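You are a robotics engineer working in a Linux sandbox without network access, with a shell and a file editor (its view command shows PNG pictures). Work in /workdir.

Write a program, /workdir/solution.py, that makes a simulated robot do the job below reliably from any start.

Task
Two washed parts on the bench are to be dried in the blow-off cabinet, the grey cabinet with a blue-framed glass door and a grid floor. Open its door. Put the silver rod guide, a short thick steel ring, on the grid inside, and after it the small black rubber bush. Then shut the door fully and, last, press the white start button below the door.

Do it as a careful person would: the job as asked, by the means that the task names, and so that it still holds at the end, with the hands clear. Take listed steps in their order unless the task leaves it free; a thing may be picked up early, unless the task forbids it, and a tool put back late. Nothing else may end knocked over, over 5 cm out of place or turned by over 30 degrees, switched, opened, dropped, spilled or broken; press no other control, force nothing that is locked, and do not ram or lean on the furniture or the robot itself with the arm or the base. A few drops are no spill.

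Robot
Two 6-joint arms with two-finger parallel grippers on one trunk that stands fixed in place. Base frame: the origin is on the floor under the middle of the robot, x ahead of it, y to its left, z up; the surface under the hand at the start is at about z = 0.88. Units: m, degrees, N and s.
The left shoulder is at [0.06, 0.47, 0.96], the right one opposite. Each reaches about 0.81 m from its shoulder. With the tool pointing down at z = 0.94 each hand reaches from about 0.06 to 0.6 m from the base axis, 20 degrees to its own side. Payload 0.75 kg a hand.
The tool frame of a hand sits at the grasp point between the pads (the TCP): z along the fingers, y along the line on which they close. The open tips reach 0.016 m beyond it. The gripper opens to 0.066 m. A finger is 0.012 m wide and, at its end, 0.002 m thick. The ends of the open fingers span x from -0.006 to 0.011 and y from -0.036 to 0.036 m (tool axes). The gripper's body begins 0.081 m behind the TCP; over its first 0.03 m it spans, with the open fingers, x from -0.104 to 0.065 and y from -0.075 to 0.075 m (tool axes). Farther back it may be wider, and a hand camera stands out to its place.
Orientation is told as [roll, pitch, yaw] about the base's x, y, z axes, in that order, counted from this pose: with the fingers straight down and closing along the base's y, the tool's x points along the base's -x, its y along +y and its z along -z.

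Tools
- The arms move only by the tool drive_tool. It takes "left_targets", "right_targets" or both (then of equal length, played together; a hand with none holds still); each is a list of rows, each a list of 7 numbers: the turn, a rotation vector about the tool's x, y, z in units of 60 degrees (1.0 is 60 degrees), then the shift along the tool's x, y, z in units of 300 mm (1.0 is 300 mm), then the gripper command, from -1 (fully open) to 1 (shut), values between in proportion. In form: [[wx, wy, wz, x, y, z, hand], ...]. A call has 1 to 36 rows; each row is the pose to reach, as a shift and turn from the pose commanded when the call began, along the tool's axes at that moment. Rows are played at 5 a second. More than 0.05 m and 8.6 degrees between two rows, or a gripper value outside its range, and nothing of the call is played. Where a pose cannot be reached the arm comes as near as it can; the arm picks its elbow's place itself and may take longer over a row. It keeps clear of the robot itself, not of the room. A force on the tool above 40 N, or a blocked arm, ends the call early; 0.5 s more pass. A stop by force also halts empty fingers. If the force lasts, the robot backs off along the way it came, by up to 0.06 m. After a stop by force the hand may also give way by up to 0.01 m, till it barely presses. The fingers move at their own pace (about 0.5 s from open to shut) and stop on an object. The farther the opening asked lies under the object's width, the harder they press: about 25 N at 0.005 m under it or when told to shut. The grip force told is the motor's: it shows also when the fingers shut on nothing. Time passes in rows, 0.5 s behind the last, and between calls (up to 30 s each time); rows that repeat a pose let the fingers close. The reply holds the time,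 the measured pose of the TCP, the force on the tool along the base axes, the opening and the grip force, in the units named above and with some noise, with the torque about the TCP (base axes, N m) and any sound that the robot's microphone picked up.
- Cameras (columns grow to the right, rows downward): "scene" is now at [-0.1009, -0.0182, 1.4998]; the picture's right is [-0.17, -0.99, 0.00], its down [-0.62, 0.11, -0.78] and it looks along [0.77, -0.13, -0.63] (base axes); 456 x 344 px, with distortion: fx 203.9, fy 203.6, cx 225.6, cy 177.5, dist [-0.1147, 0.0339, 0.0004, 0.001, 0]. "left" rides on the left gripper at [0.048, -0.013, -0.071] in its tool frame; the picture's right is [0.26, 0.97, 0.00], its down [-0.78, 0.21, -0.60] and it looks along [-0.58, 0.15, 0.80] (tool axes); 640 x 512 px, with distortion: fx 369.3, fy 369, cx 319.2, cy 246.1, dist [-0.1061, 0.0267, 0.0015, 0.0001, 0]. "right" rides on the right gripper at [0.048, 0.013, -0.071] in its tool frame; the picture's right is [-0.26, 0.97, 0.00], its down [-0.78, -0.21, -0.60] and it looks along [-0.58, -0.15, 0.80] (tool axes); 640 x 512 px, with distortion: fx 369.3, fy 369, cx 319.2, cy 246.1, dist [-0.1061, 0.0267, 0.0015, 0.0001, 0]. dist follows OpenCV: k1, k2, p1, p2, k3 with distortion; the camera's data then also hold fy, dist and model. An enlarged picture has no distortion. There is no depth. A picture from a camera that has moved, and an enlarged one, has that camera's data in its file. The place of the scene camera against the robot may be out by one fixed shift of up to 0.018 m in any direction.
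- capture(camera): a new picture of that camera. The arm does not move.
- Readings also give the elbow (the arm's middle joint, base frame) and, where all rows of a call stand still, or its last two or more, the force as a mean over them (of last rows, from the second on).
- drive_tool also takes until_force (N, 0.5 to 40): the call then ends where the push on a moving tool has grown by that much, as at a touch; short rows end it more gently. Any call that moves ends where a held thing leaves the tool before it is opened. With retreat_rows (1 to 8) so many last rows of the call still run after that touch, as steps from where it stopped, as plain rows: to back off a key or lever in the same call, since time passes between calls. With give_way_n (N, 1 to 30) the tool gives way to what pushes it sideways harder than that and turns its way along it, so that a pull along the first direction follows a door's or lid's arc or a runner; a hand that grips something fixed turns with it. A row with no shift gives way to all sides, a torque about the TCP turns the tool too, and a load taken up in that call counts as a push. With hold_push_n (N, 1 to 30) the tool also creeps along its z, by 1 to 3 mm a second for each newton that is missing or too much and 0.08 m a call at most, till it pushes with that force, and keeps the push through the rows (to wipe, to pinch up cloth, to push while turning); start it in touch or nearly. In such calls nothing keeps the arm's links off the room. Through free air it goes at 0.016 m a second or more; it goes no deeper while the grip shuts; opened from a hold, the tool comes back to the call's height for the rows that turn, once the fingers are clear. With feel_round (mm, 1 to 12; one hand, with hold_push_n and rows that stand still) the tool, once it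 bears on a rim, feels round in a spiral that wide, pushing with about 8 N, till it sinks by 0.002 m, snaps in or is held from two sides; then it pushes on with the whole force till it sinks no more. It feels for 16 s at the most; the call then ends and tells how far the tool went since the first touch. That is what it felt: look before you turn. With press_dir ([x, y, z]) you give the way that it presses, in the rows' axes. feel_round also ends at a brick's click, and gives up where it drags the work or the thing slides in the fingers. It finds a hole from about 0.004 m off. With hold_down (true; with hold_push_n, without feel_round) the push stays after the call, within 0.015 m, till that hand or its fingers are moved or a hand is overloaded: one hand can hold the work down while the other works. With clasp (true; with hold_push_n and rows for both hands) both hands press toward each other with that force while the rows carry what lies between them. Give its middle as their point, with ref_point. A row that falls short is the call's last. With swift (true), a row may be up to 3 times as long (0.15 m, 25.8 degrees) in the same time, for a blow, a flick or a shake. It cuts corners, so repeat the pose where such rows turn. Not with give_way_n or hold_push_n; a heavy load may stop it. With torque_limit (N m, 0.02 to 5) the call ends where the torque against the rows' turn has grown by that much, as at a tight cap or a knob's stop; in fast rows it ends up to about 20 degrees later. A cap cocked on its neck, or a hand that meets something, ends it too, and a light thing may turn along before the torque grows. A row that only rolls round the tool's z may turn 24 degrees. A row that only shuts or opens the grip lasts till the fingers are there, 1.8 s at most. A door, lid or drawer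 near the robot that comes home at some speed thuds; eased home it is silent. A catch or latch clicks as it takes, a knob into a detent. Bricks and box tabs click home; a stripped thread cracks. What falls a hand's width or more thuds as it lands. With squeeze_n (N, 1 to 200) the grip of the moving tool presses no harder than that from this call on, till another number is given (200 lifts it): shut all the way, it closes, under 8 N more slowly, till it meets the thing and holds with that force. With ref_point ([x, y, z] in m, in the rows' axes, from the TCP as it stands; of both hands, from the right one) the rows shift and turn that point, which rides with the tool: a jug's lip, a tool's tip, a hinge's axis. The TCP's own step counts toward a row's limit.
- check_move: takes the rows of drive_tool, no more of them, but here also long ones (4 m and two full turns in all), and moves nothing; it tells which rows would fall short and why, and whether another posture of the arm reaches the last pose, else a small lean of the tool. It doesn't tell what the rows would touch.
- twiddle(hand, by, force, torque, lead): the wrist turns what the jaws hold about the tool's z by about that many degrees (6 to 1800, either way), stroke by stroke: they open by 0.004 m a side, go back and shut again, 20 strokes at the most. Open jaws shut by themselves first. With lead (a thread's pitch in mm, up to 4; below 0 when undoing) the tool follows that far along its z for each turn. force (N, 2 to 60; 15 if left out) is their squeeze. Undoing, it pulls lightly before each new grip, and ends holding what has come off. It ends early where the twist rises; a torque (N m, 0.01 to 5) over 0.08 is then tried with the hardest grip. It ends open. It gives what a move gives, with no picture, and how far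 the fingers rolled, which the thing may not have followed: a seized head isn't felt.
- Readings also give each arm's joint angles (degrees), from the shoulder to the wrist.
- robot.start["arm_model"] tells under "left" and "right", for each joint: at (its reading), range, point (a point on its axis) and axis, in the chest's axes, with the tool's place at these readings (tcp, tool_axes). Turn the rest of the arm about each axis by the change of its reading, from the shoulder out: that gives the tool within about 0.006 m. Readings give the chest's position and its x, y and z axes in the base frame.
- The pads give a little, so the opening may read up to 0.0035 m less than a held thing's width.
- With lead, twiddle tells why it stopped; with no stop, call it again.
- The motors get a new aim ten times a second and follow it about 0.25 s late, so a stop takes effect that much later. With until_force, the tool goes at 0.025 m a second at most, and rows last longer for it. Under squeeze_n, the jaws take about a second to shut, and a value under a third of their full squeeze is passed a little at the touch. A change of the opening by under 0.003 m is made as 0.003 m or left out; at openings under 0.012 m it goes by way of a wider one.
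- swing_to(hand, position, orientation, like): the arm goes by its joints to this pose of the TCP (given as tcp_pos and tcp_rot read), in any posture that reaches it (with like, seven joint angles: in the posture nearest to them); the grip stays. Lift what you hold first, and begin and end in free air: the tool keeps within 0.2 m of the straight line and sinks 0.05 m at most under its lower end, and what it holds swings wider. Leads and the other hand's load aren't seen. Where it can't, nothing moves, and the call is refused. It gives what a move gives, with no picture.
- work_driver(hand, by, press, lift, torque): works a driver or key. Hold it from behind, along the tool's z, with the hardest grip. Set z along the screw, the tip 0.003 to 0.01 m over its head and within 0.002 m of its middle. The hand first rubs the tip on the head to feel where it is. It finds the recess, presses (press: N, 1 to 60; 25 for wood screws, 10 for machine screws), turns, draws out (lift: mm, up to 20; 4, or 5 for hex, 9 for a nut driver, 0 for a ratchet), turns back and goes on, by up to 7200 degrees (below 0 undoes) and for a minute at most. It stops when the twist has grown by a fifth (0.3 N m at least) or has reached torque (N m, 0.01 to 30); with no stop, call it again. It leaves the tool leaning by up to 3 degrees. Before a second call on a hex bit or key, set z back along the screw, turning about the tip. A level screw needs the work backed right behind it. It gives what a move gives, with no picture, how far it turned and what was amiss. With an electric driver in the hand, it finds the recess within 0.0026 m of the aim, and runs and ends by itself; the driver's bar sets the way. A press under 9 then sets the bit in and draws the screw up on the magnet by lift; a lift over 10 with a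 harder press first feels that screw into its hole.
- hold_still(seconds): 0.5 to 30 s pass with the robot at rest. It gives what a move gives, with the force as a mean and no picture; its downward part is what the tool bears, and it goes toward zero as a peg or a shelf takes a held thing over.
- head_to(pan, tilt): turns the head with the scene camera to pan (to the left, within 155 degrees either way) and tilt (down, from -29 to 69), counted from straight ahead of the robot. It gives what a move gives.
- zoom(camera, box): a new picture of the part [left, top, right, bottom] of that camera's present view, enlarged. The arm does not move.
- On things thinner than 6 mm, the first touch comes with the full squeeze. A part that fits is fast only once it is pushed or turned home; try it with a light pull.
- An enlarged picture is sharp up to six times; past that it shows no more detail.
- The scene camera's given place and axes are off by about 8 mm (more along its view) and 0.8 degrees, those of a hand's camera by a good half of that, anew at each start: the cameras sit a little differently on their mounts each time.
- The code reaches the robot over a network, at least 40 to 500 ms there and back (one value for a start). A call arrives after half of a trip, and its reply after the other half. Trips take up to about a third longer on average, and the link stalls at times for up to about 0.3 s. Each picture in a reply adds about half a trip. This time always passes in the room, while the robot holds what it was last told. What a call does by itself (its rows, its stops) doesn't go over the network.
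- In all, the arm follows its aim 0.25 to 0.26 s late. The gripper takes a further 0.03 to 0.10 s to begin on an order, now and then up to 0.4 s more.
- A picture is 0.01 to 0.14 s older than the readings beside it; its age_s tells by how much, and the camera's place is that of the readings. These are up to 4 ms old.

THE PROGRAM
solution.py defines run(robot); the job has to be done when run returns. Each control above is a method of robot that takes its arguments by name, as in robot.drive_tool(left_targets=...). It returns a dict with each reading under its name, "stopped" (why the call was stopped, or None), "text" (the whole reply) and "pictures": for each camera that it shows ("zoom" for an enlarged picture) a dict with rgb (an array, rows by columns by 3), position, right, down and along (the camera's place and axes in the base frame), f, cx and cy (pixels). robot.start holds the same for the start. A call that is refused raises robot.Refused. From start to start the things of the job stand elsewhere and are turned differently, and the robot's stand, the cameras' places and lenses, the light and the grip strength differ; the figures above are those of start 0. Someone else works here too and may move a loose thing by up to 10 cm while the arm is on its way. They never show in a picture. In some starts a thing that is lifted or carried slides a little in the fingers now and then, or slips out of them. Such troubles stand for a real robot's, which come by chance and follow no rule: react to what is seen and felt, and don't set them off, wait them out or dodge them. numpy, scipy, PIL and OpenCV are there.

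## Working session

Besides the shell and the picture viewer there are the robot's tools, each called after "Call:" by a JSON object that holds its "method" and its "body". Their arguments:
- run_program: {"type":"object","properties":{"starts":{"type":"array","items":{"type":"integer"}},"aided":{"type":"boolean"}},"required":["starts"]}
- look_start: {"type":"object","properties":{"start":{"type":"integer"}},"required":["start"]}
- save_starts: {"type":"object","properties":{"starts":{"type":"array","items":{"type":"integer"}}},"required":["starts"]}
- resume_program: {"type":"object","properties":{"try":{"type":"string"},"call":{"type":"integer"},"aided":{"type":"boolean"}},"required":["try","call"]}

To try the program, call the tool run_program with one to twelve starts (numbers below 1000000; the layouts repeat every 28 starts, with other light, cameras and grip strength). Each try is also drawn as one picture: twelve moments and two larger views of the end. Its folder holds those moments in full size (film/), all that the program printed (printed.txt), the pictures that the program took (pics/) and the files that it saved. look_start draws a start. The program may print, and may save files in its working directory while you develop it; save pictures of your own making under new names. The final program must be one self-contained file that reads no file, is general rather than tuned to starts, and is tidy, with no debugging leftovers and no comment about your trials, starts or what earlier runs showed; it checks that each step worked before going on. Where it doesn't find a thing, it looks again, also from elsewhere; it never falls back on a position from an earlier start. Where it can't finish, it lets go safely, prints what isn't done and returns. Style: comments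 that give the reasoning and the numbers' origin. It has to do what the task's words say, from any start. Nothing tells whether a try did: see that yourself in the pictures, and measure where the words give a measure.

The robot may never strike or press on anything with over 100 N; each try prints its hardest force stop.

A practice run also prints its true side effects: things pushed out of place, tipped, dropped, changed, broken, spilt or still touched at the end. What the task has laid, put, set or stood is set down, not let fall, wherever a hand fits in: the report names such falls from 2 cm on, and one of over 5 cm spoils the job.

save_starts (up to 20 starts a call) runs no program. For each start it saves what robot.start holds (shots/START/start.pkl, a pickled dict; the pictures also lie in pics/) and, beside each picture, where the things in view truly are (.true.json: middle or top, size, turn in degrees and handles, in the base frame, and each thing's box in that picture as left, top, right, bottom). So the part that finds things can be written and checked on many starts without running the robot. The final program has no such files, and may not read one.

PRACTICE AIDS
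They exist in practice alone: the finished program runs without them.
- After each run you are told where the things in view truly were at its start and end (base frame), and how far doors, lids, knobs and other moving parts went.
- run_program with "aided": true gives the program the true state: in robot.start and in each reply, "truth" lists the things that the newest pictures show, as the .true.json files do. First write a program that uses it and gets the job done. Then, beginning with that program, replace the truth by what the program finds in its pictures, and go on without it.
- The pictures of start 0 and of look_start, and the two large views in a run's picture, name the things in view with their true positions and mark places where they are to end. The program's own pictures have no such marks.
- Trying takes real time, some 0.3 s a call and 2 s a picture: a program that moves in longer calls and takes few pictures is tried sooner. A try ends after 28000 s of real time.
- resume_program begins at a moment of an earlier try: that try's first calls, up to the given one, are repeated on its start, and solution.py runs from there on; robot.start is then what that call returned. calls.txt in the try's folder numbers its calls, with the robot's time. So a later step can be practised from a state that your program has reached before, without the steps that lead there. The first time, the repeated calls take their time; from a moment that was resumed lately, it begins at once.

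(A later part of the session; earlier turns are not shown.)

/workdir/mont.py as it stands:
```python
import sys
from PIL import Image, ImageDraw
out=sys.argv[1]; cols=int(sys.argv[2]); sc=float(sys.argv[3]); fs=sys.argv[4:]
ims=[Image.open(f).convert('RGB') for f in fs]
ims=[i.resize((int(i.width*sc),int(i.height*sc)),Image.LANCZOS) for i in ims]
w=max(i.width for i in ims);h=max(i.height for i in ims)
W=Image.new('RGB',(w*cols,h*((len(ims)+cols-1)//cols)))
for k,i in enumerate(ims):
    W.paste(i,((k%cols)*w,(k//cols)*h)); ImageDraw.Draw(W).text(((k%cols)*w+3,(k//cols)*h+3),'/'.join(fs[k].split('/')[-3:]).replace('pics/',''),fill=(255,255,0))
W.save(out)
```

```bash
cd /workdir/runs/006_start0; head -150 printed.txt | cut -c1-190 | sed 's/<open_door//; s/<put_in//; s/<shut_door//'
```

```text
   > fit_cabinet [0.4734 0.0586] yaw 0.12 true [0.475, 0.058, 1.004] share 0.89
   > fit_mount [ 1.9  2.3 -1. ] [-0.2  0.1  0.3] share 1.00
   > match_part rod guide rel [-0.145  -0.3073  0.891 ] up 1.00 off [-47.  261.7   0. ] tilt 0 score 0.23
   > match_part rod guide rel [-0.0986 -0.5694  0.891 ] up 1.00 off [-0.6 -0.4  0. ] tilt 0 score 0.70
   > match_part rubber bush rel [-0.1225 -0.3179  0.895 ] up 1.00 off [-2.5  0.1  0. ] tilt 0 score 0.75
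#9 9.9 move r4 p[ 0.245 -0.47   1.158] lag [ 5 -1 -1] 0.1 F[10 -1  8] o66.0 g0 J[  0 -29  98   0 111   0]  
#10 11.1 grip<pull_handle r3 p[ 0.245 -0.47   1.158] lag [ 4 -1 -1] 0.2 F[10 -1  7] o66.0 g0 J[  0 -29  98   0 111   0]  
#11 14.1 travel<pull_handle r12 p[ 0.331 -0.376  1.231] lag [ 2  1 -2] 0.7 F[ 8  0 10] o66.0 g0 J[ 18 -44 113   2  50  -2]  
#12 capture {'taken': ''} None
   > fit_camera [-12.3  -4.5   0.5] [-0.1 -1.3  0.3] angle -0.0 n 54
#13 15.9 move<pull_handle r4 p[ 0.388 -0.355  1.204] lag [-3 -1  0] 0.5 F[-4  0 -1] o66.0 g0 J[ 19 -34 113   1  41  -1]  
#14 capture {'taken': ''} None
   > fit_camera [-6.9  2.4  4.3] [-0.2 -1.  -0.7] angle -0.0 n 50
#15 18.2 move<settle<pull_handle r7 p[ 0.442 -0.34   1.17 ] lag [-2  0  2] 0.1 F[-2  0  5] o45.0 g0 J[ 17 -25 113   7  31  -7]  
#16 19.6 grip<pull_handle r3 p[ 0.442 -0.34   1.17 ] lag [-2  0  2] 0.1 F[-6 -1  0] o9.4 g25 J[ 17 -25 113   7  31  -7]  
#17 22.2 move<pull_handle r10 p[ 0.407 -0.336  1.169] lag [ 4 -2  1] 0.4 F[10  0  8] o9.4 g25 J[ 23 -31 118  -6  32   7]  
#18 26.7 move<pull_handle r19 p[ 0.19  -0.216  1.169] lag [ 2 -3  2] 1.1 F[ 6 -8 -1] o8.5 g25 J[101 -25 114 -62  91  90]  
#19 28.1 grip<pull_handle r3 p[ 0.188 -0.214  1.166] lag [-1 -1 -1] 0.6 F[ 3 -4 -3] o36.4 g0 J[101 -25 114 -61  91  90]  
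#20 29.9 move<pull_handle r6 p[ 0.127 -0.225  1.198] lag [-1 -1 -3] 1.0 F[ 7 -7 -9] o36.4 g0 J[116 -22 106 -62 107  92]  
   > fit_door 42.43 share 0.95 true 42.7
#23 32.8 grip<push_open r3 p[ 0.127 -0.225  1.198] lag [-1 -1 -2] 0.9 F[ 2 -4 -3] o0.0 g17 J[116 -22 106 -62 107  92]  
#24 35.0 travel<push_open r8 p[ 0.12  -0.31   1.167] lag [-2 -1  0] 0.8 F[-4  2  9] o0.0 g18 J[142 -58 126 -57 104  72]  
#25 43.0 travel<push_open r36 p[ 0.158 -0.333  1.115] lag [-3  0  1] 1.1 F[-4  0  3] o0.0 g18 J[ -9 -48 131  52 106 -77]  
#26 45.2 travel<push_open r8 p[ 0.257 -0.284  1.163] lag [-4  0 -2] 0.5 F[-9 -4 -7] o0.0 g17 J[  4 -36 122  61  80 -79]  
#27 51.2 move<push_open r27 p[0.092 0.006 1.158] lag [-1 -2 -7] 1.3 F[ -2 -13  -7] o0.0 g18 J[ 87 -11 103  -5  27   6]  
#28 53.2 move<push_open r7 p[0.091 0.039 1.158] lag [ 0 -2 -7] 1.2 F[  1 -14  -8] o0.0 g18 J[87 -4 96 -5 28  6]  
#29 54.6 move<push_open r4 p[ 0.088 -0.023  1.154] lag [  0   6 -12] 2.0 F[ 1 14  3] o0.0 g17 J[ 87 -16 108  -4  28   5]  
#30 60.3 travel<park<push_open r25 p[ 0.321 -0.472  1.09 ] lag [ 3  0 -1] 0.2 F[11  2  6] o0.0 g18 J[ -1 -31 115   1  77  -2]  
   > fit_door 92.99 share 0.81 true 92.9
#33 62.9 travel<park r2 p[ 0.32  -0.472  1.09 ] lag [ 2  0 -2] 0.3 F[12  2  4] o0.0 g18 J[ -1 -31 115   1  77  -2]  
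   > match_part rod guide rel [-0.0986 -0.5694  0.891 ] up 1.00 off [-0.6 -0.4  0. ] tilt 0 score 0.69
#36 68.8 travel<pick r13 p[ 0.344 -0.478  0.963] lag [ 0 -1  4] 0.5 F[0 0 7] o65.9 g0 J[ 23 -22 141 -47  53  93]  
#37 capture {'taken': ''} None
   > match_part rod guide rel [-0.0937 -0.593   0.879 ] up 1.00 off [  4.3 -24.  -12. ] tilt 0 score 0.46
   > match_part rod guide rel [-0.1056 -0.5764  0.891 ] up 1.00 off [-7.6 -7.4  0. ] tilt 0 score 0.66
   > match_part rod guide rel [-0.1176 -0.5614  0.903 ] up 1.00 off [-19.6   7.6  12. ] tilt 0 score 0.48
   > refine_part rod guide rel [-0.1074 -0.574   0.8934] up 1.00 off [-9.4 -5.   2.4] tilt 0
#38 71.3 move<settle<pick r5 p[ 0.355 -0.498  0.937] lag [1 1 5] 0.7 F[0 3 7] o54.0 g0 J[ 17 -18 143 -53  45  96]  
#39 72.3 move<settle<pick r2 p[ 0.354 -0.499  0.931] lag [1 1 4] 0.7 F[0 1 8] o54.0 g0 J[ 17 -17 144 -54  44  97]  
#40 capture {'taken': ''} None
   > match_part rod guide rel [-0.0896 -0.5785  0.8865] up 1.00 off [ 8.4 -9.5 -4.5] tilt 0 score 0.48
   > match_part rod guide rel [-0.0956 -0.5709  0.891 ] up 1.00 off [ 2.4 -1.9  0. ] tilt 0 score 0.63
   > match_part rod guide rel [-0.1016 -0.5649  0.8955] up 1.00 off [-3.6  4.1  4.5] tilt 0 score 0.51
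   > refine_part rod guide rel [-0.0968 -0.5704  0.8917] up 1.00 off [ 1.2 -1.4  0.7] tilt 0
#41 74.1 move<settle<pick r4 p[ 0.37  -0.516  0.906] lag [-3  0  0] 0.3 F[-11   0   3] o54.0 g0 J[ 11 -10 144 -61  37 101]  
#42 75.1 move<settle<pick r2 p[ 0.373 -0.516  0.907] lag [-3  0  0] 0.4 F[-12   0   1] o54.0 g0 J[ 11 -10 144 -61  37 101]  
#43 capture {'taken': ''} None
   > match_part rod guide rel [-0.0851 -0.5815  0.8865] up 1.00 off [ 12.9 -12.5  -4.5] tilt 0 score 0.46
   > match_part rod guide rel [-0.0971 -0.5709  0.891 ] up 1.00 off [ 0.9 -1.9  0. ] tilt 0 score 0.56
   > match_part rod guide rel [-0.1031 -0.5589  0.8955] up 1.00 off [-5.1 10.1  4.5] tilt 0 score 0.37
   > refine_part rod guide rel [-0.0974 -0.5693  0.8918] up 1.00 off [ 0.6 -0.3  0.8] tilt 0
#44 76.9 grip<pick r3 p[ 0.374 -0.516  0.907] lag [-2  0  0] 0.3 F[-10   2   2] o27.9 g25 J[ 11 -10 143 -60  37 100]  
#45 78.9 move<pick r7 p[ 0.362 -0.508  0.958] lag [-3 -1 -9] 1.3 F[  3  -2 -12] o27.9 g25 J[ 14 -19 139 -47  48  84]  
#46 82.8 travel<place r16 p[ 0.405 -0.252  1.08 ] lag [-3 -3 -4] 0.7 F[-7 -5 -5] o27.9 g25 J[ 31 -14 110   2  44  -3]  
#47 capture {'taken': ''} None
   > fit_camera [-6.7  4.2  6.1] [-0.9 -1.1 -1.1] angle 94.2 n 48
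#48 84.3 move<settle<place r3 p[ 0.412 -0.245  1.071] lag [-2  0  3] 0.5 F[0 0 6] o27.9 g25 J[ 31 -13 111   4  41  -5]  
#49 87.7 move<place r14 p[ 0.576 -0.139  1.064] lag [-1 -1 -5] 0.8 F[-19 -13  -9] o27.9 g25 J[32 26 61  3 53 -3]  
#50 89.3 move<lower<place r5 p[ 0.577 -0.138  1.042] lag [0 0 1] 0.4 F[3 2 6] o27.9 g24 J[32 26 66  3 48 -3]  
#51 90.5 move<lower<place r3 p[ 0.577 -0.138  1.038] lag [0 0 1] 0.3 F[5 2 7] o27.9 g25 J[32 26 66  3 47 -3]  
#52 91.7 move<lower<place r3 p[ 0.578 -0.137  1.037] lag [1 1 4] 0.5 F[11  8 13] o27.9 g25 J[32 26 67  3 46 -3]  
#53 92.9 move<lower<place r3 p[ 0.578 -0.137  1.037] lag [2 1 8] 0.9 F[12  8 15] o27.9 g25 J[32 26 67  3 46 -3]  
#54 93.9 move<lower<place r2 p[ 0.578 -0.137  1.037] lag [1 1 3] 0.8 F[-7 -3  1] o27.9 g25 J[32 26 67  3 46 -3]  
#55 95.8 grip<let_go<place r3 p[ 0.578 -0.137  1.038] lag [1 1 3] 0.8 F[-4 -2 -3] o45.9 g0 J[32 26 67  3 46 -3]  
#56 97.0 move<let_go<place r3 p[ 0.576 -0.139  1.065] lag [-1 -1 -4] 0.7 F[-19 -11  -8] o45.9 g0 J[32 26 61  3 53 -3]  
#57 100.4 move<place r14 p[ 0.416 -0.242  1.095] lag [ 3  3 -8] 1.2 F[12  8  3] o45.9 g0 J[ 31 -12 105   4  48  -4]  
#58 103.2 travel<park r11 p[ 0.32  -0.473  1.088] lag [ 3  1 -2] 0.6 F[12  2  5] o45.9 g0 J[ -2 -31 115   2  77  -4]  
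   > match_part rod guide rel [ 0.103  -0.1885  1.023 ] up 1.00 off [-1.  -0.5  0. ] tilt 0 score 0.53
#61 107.1 travel<park r2 p[ 0.319 -0.474  1.087] lag [ 2  0 -3] 0.5 F[10  1  5] o45.9 g0 J[ -2 -31 115   2  77  -4]  
   > match_part rubber bush rel [-0.121  -0.3179  0.895 ] up 1.00 off [-1.   0.1  0. ] tilt 0 score 0.75
#64 111.8 travel<pick r12 p[ 0.31  -0.283  0.959] lag [ 1 -3  4] 0.6 F[ 1 -1  7] o65.9 g0 J[ 48 -24 144 -39  30  60]  
#65 capture {'taken': ''} None
   > match_part rubber bush rel [-0.092 -0.319  0.883] up 1.00 off [ 28.  -1. -12.] tilt 0 score 0.31
   > match_part rubber bush rel [-0.113  -0.3234  0.895 ] up 1.00 off [ 7.  -5.4  0. ] tilt 0 score 0.53
   > match_part rubber bush rel [-0.1356 -0.3279  0.907 ] up 1.00 off [-15.6  -9.9  12. ] tilt 0 score 0.39
   > refine_part rubber bush rel [-0.1195 -0.3251  0.8984] up 1.00 off [ 0.5 -7.1  3.4] tilt 0
#66 113.8 move<settle<pick r5 p[ 0.335 -0.281  0.931] lag [ 0 -2  2] 0.4 F[-5 -1  5] o54.0 g0 J[ 43 -16 144 -46  21  64]  
#67 114.8 move<settle<pick r2 p[ 0.336 -0.281  0.927] lag [ 0 -3  1] 0.5 F[-3 -3  4] o54.0 g0 J[ 43 -16 144 -47  21  65]  
#68 capture {'taken': ''} None
   > match_part rubber bush rel [-0.1075 -0.3119  0.8905] up 1.00 off [12.5  6.1 -4.5] tilt 0 score 0.32
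   > match_part rubber bush rel [-0.118  -0.3164  0.895 ] up 1.00 off [2.  1.6 0. ] tilt 0 score 0.57
   > match_part rubber bush rel [-0.124  -0.3179  0.8995] up 1.00 off [-4.   0.1  4.5] tilt 0 score 0.42
   > refine_part rubber bush rel [-0.1204 -0.3168  0.8963] up 1.00 off [-0.4  1.2  1.3] tilt 0
#69 116.6 move<settle<pick r4 p[ 0.355 -0.275  0.902] lag [-2 -4 -1] 0.6 F[-10  -6   3] o54.0 g0 J[ 41  -8 142 -62  16  79]  
#70 117.6 move<settle<pick r2 p[ 0.359 -0.272  0.904] lag [-1 -4 -1] 0.4 F[-6 -9  0] o54.0 g0 J[ 41  -7 142 -61  16  79]  
#71 capture {'taken': ''} None
   > match_part rubber bush rel [-0.1105 -0.3149  0.8905] up 1.00 off [ 9.5  3.1 -4.5] tilt 0 score 0.31
   > match_part rubber bush rel [-0.1165 -0.3164  0.895 ] up 1.00 off [3.5 1.6 0. ] tilt 0 score 0.43
   > match_part rubber bush rel [-0.124  -0.3179  0.8995] up 1.00 off [-4.   0.1  4.5] tilt 0 score 0.31
   > refine_part rubber bush rel [-0.1197 -0.3171  0.8962] up 1.00 off [0.3 0.9 1.2] tilt 0
#72 119.4 grip<pick r3 p[ 0.359 -0.27   0.904] lag [-1 -2  0] 0.5 F[-5 -8  1] o28.6 g24 J[ 41  -7 142 -62  16  79]  
#73 121.4 move<pick r7 p[ 0.346 -0.278  0.954] lag [ -1  -3 -10] 1.6 F[  2   0 -12] o28.6 g25 J[ 42 -17 138 -34  27  51]  
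#74 123.4 travel<place r7 p[ 0.413 -0.242  1.08 ] lag [-3 -2 -2] 0.3 F[-9 -9 -7] o28.6 g25 J[ 43 -10 106 -27  52  46]  
#75 capture {'taken': ''} None
   > fit_camera [-11.7   7.9   7.8] [-0.  -2.2  0.1] angle 94.2 n 30
#76 124.9 move<settle<place r3 p[ 0.416 -0.24   1.067] lag [-1 -1  3] 0.4 F[ 0 -1  6] o28.6 g25 J[ 43  -8 106 -28  52  48]  
#77 127.9 move<place r12 p[ 0.579 -0.219  1.06 ] lag [-2  1 -4] 0.6 F[-18 -10  -7] o28.6 g25 J[ 31  21  70 -18  55  30]  
#78 129.5 move<lower<place r5 p[ 0.581 -0.219  1.04 ] lag [-1  1  3] 0.3 F[2 2 7] o28.6 g25 J[ 31  21  74 -19  51  32]  
#79 130.7 move<lower<place r3 p[ 0.581 -0.219  1.035] lag [0 1 2] 0.4 F[3 2 6] o28.6 g25 J[ 31  21  74 -19  50  32]  
#80 131.9 move<lower<place r3 p[ 0.582 -0.219  1.033] lag [0 1 4] 0.4 F[ 4  5 10] o28.6 g25 J[ 31  21  75 -20  50  32]  
#81 133.2 move<lower<place r3 p[ 0.582 -0.219  1.033] lag [1 0 8] 0.7 F[ 8  6 15] o28.6 g25 J[ 31  21  75 -20  49  33]  
#82 134.2 move<lower<place r2 p[ 0.582 -0.219  1.033] lag [1 0 3] 0.7 F[-7 -3  1] o28.5 g25 J[ 31  21  75 -20  49  33]  
#83 136.4 grip<let_go<place r3 p[ 0.582 -0.22   1.033] lag [1 0 3] 0.6 F[-2 -2 -1] o46.5 g0 J[ 31  21  75 -20  49  33]  
#84 137.6 move<let_go<place r3 p[ 0.58  -0.22   1.058] lag [-1 -1 -7] 0.8 F[-13  -8  -6] o46.5 g0 J[ 31  21  70 -18  55  30]  
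#85 140.6 move<place r12 p[ 0.42  -0.236  1.09 ] lag [  3   3 -10] 1.4 F[13 10  4] o46.5 g0 J[ 43  -6 100 -26  58  44]  
#86 143.9 travel<park r13 p[ 0.324 -0.478  1.087] lag [ 2  0 -1] 0.4 F[11  1  6] o46.5 g0 J[ -2 -29 114   0  78  -2]  
   > match_part rubber bush rel [ 0.106 -0.27   1.027] up 1.00 off [-3.  1.  0.] tilt 0 score 0.60
#89 147.1 grip<swing_back l3 p[0.301 0.471 1.158] lag [1 0 0] 0.0 F[4 2 6] o0.0 g19 J[  0 -19  91   0 109   0]  
#90 153.6 travel<swing_back l29 p[0.222 0.14  1.045] lag [1 2 1] 0.8 F[2 1 6] o0.0 g19 J[ 39 -12 123  62  62 -99]  
#91 161.4 move<swing_back l36 p[ 0.281 -0.108  1.038] lag [ 1  3 -6] 0.9 F[-4 16 -1] o0.0 g19 J[ 72  21  82 -25  23  29]  
#92 163.6 move<swing_back l8 p[ 0.322 -0.146  1.037] lag [ 1  2 -7] 0.8 F[-6 21 -3] o0.0 g20 J[ 73  34  62 -36  36  44]  
#93 165.8 move<swing_back l8 p[ 0.343 -0.163  1.036] lag [ 0  0 -7] 1.0 F[-8 26 -6] o0.0 g19 J[ 73  42  48 -37  44  45]  
#94 167.2 move<swing_back l4 p[ 0.293 -0.137  1.014] lag [  3  -2 -30] 2.9 F[  6 -24   2] o0.0 g19 J[ 78  34  66 -46  42  58]  
#95 174.3 travel<swing_back l32 p[0.303 0.47  1.155] lag [ 2  0 -4] 0.5 F[ 8 -2  4] o0.0 g19 J[  0 -19  91   0 109   0]  
   > fit_door 27.08 share 0.93 true 27.0
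#98 177.1 grip<press_home r3 p[ 0.322 -0.478  1.087] lag [ 0  0 -1] 0.5 F[3 1 1] o0.0 g20 J[ -2 -30 114   1  78  -2]  
#99 184.4 travel<press_home r31 p[ 0.249 -0.262  1.281] lag [-4  5 -2] 1.2 F[-4 10  8] o0.0 g19 J[ 92 -30 106 -78  90  75]  
#100 190.4 move<press_home r27 p[ 0.427 -0.329  1.28 ] lag [-4  0 -2] 0.4 F[ -9  -3 -10] o0.0 g19 J[ 36 -26 103 -52  40  52]  
#101 192.0 move<press_home r5 p[ 0.448 -0.331  1.281] lag [-3  0 -2] 0.5 F[-9 -4 -9] o0.0 g20 J[ 33 -23 101 -49  37  49]  {'heard': 'click'}
#102 193.2 move<press_home r3 p[ 0.456 -0.331  1.28 ] lag [-3  0 -2] 0.5 F[-9 -3 -9] o0.0 g20 J[ 32 -22 100 -48  36  48]  
#103 194.3 move<press_home r2 p[ 0.459 -0.33   1.28 ] lag [-3  0 -3] 0.5 F[-10  -3  -8] o0.0 g19 J[ 31 -21 100 -48  36  48]  
#104 195.5 move<press_home r3 p[ 0.463 -0.33   1.28 ] lag [-4  0 -2] 0.5 F[-11  -3  -9] o0.0 g20 J[ 31 -21  99 -48  36  48]  
#105 196.5 move<press_home r2 p[ 0.464 -0.33   1.28 ] lag [-6  0 -2] 0.5 F[-23  -8 -15] o0.0 g19 J[ 30 -21  99 -47  35  47]  
#106 197.5 move<press_home r2 p[ 0.465 -0.33   1.28 ] lag [-10   1  -2] 0.7 F[-31  -7 -15] o0.0 g20 J[ 30 -20  98 -46  35  47]  
#107 199.1 move<press_home r5 p[ 0.394 -0.327  1.279] lag [ 3  4 -3] 0.8 F[10  5  8] o0.0 g20 J[ 42 -31 106 -56  46  55]  
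#108 202.5 travel<park<press_home r14 p[ 0.322 -0.477  1.092] lag [0 1 4] 0.9 F[3 1 4] o0.0 g20 J[ -2 -30 114   0  78  -2]  
   > fit_door 0.26 share 0.92 true -0.0
#113 206.5 grip<press_start r3 p[ 0.322 -0.477  1.09 ] lag [0 1 2] 0.6 F[2 0 3] o0.0 g20 J[ -2 -30 114   0  78  -2]  
#114 212.3 travel<press_start r25 p[ 0.388 -0.12   0.952] lag [ 0 -5 -3] 1.0 F[ -6 -11   2] o0.0 g20 J[ 63  12 112 -71  45 104]  
#115 capture {'taken': ''} None
   > fit_camera [-9.7 14.4 -1.7] [ 0.3 -0.7  0.6] angle 0.3 n 52
#116 214.2 move<settle<press_start r5 p[ 0.419 -0.124  0.923] lag [-1 -3 -2] 0.7 F[-8 -9  3] o0.0 g19 J[ 59  18 111 -79  41 111]  
#117 215.2 move<settle<press_start r2 p[ 0.421 -0.12   0.924] lag [-1 -3 -2] 0.5 F[ -6 -12   2] o0.0 g19 J[ 59  18 110 -78  41 110]  
#118 capture {'taken': ''} None
   > fit_camera [-12.5  10.2  -1. ] [0.8 0.1 2.4] angle 0.3 n 28
#119 216.9 move<settle<press_start r3 p[ 0.442 -0.124  0.923] lag [-2 -3 -2] 0.7 F[ -9 -11   2] o0.0 g20 J[ 56  20 108 -79  39 108]  
#120 217.9 move<settle<press_start r2 p[ 0.444 -0.12   0.925] lag [-1 -3 -2] 0.7 F[ -9 -11   3] o0.0 g20 J[ 56  20 107 -78  39 107]  
#121 capture {'taken': ''} None
   > fit_camera [-14.1  14.8  -7.7] [ 3.1 -5.4 -2.1] angle 0.3 n 14
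#122 219.2 move<settle<press_start r2 p[ 0.449 -0.122  0.924] lag [-1 -2 -1] 0.7 F[-6 -6  4] o0.0 g20 J[ 55  20 107 -79  39 107]  
#123 220.3 move<settle<press_start r2 p[ 0.449 -0.122  0.924] lag [-1 -3 -2] 0.7 F[ -8 -12   1] o0.0 g20 J[ 55  20 107 -78  39 107]  
#124 221.3 move<settle<press_start r2 p[ 0.45  -0.12   0.925] lag [-1 -3 -2] 0.5 F[ -8 -13   1] o0.0 g20 J[ 55  21 106 -78  39 107]  
#125 222.3 move<press_start r2 p[ 0.454 -0.119  0.926] lag [-1 -2 -1] 0.6 F[-10 -10   2] o0.0 g19 J[ 55  21 106 -78  39 106]  
#126 223.3 move<press_start r2 p[ 0.455 -0.12   0.926] lag [-3 -3 -1] 0.7 F[-10 -11   2] o0.0 g19 J[ 55  21 106 -78  39 106]  
#127 224.3 move<press_start r2 p[ 0.458 -0.119  0.925] lag [-4 -2 -2] 0.7 F[-12 -12   2] o0.0 g19 J[ 55  21 105 -77  38 105]  
#128 225.3 move<press_start r2 p[ 0.46  -0.119  0.925] lag [-4 -2 -2] 0.7 F[-14 -13   2] o0.0 g20 J[ 54  22 105 -77  38 105]  {'heard': 'click'}
#129 capture {'taken': ''} None
#130 226.9 move<press_start r4 p[ 0.407 -0.12   0.951] lag [  2   0 -14] 1.7 F[10 13 -5] o0.0 g20 J[ 61  14 110 -72  44 103]  
#131 232.7 travel<park<press_start r25 p[ 0.316 -0.483  1.096] lag [-4  1 -1] 0.4 F[-10   0  -6] o0.0 g20 J[ -4 -32 114   1  78  -3]  
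```

View /workdir/runs/006_start0/film.png

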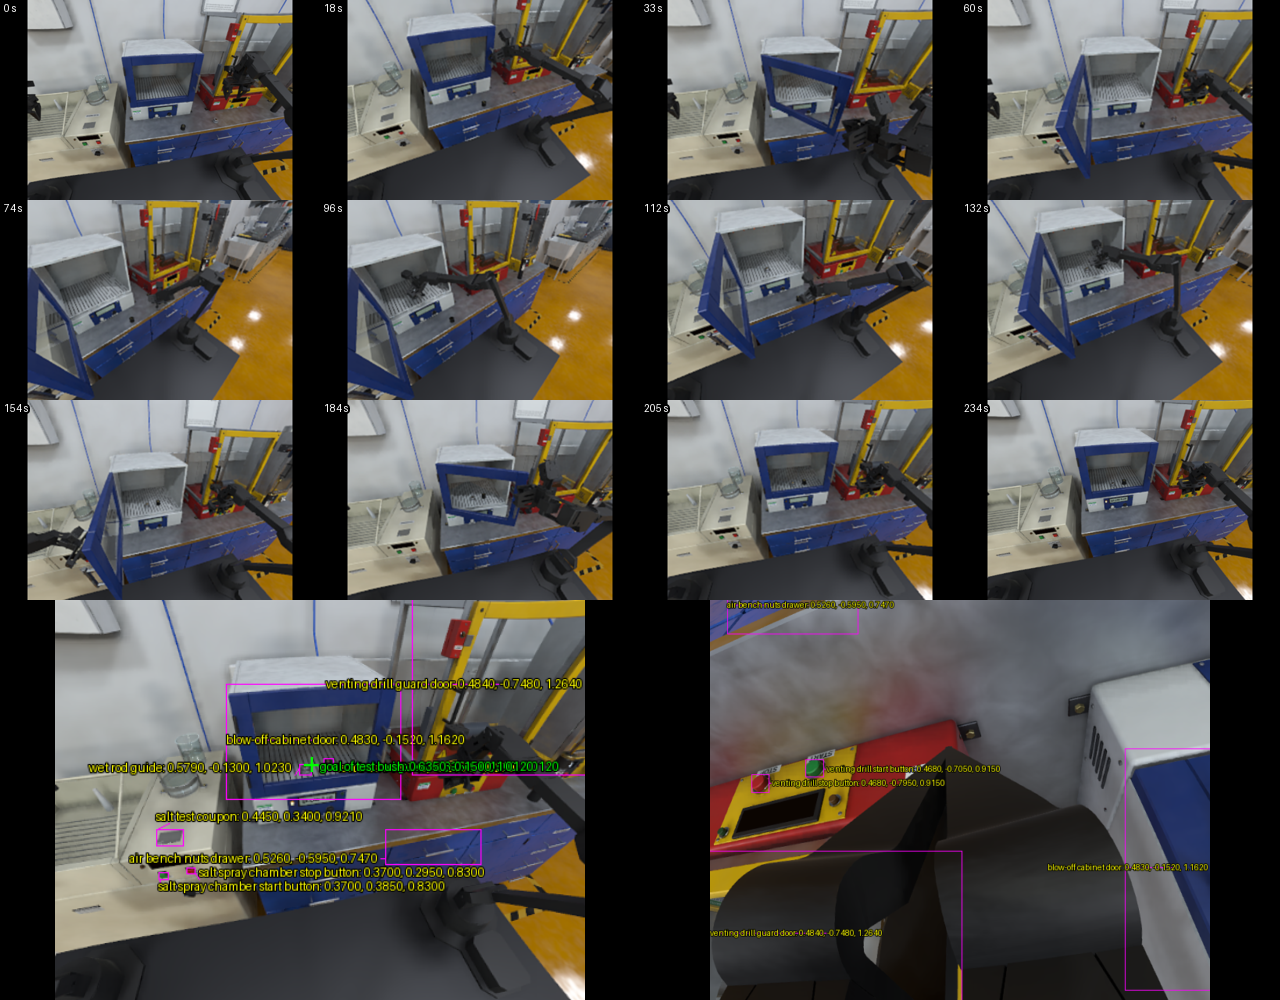

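```bash
cd /workdir/runs/006_start0/pics; ls *.png | tail -8; python3 /workdir/mont.py /tmp/m.png 3 1 $(ls *.png | tail -6)
```

```text
119_zoom.png
134_zoom.png
137_zoom.png
140_right.png
143_right.png
147_right.png
155_right.png
160_zoom.png
```

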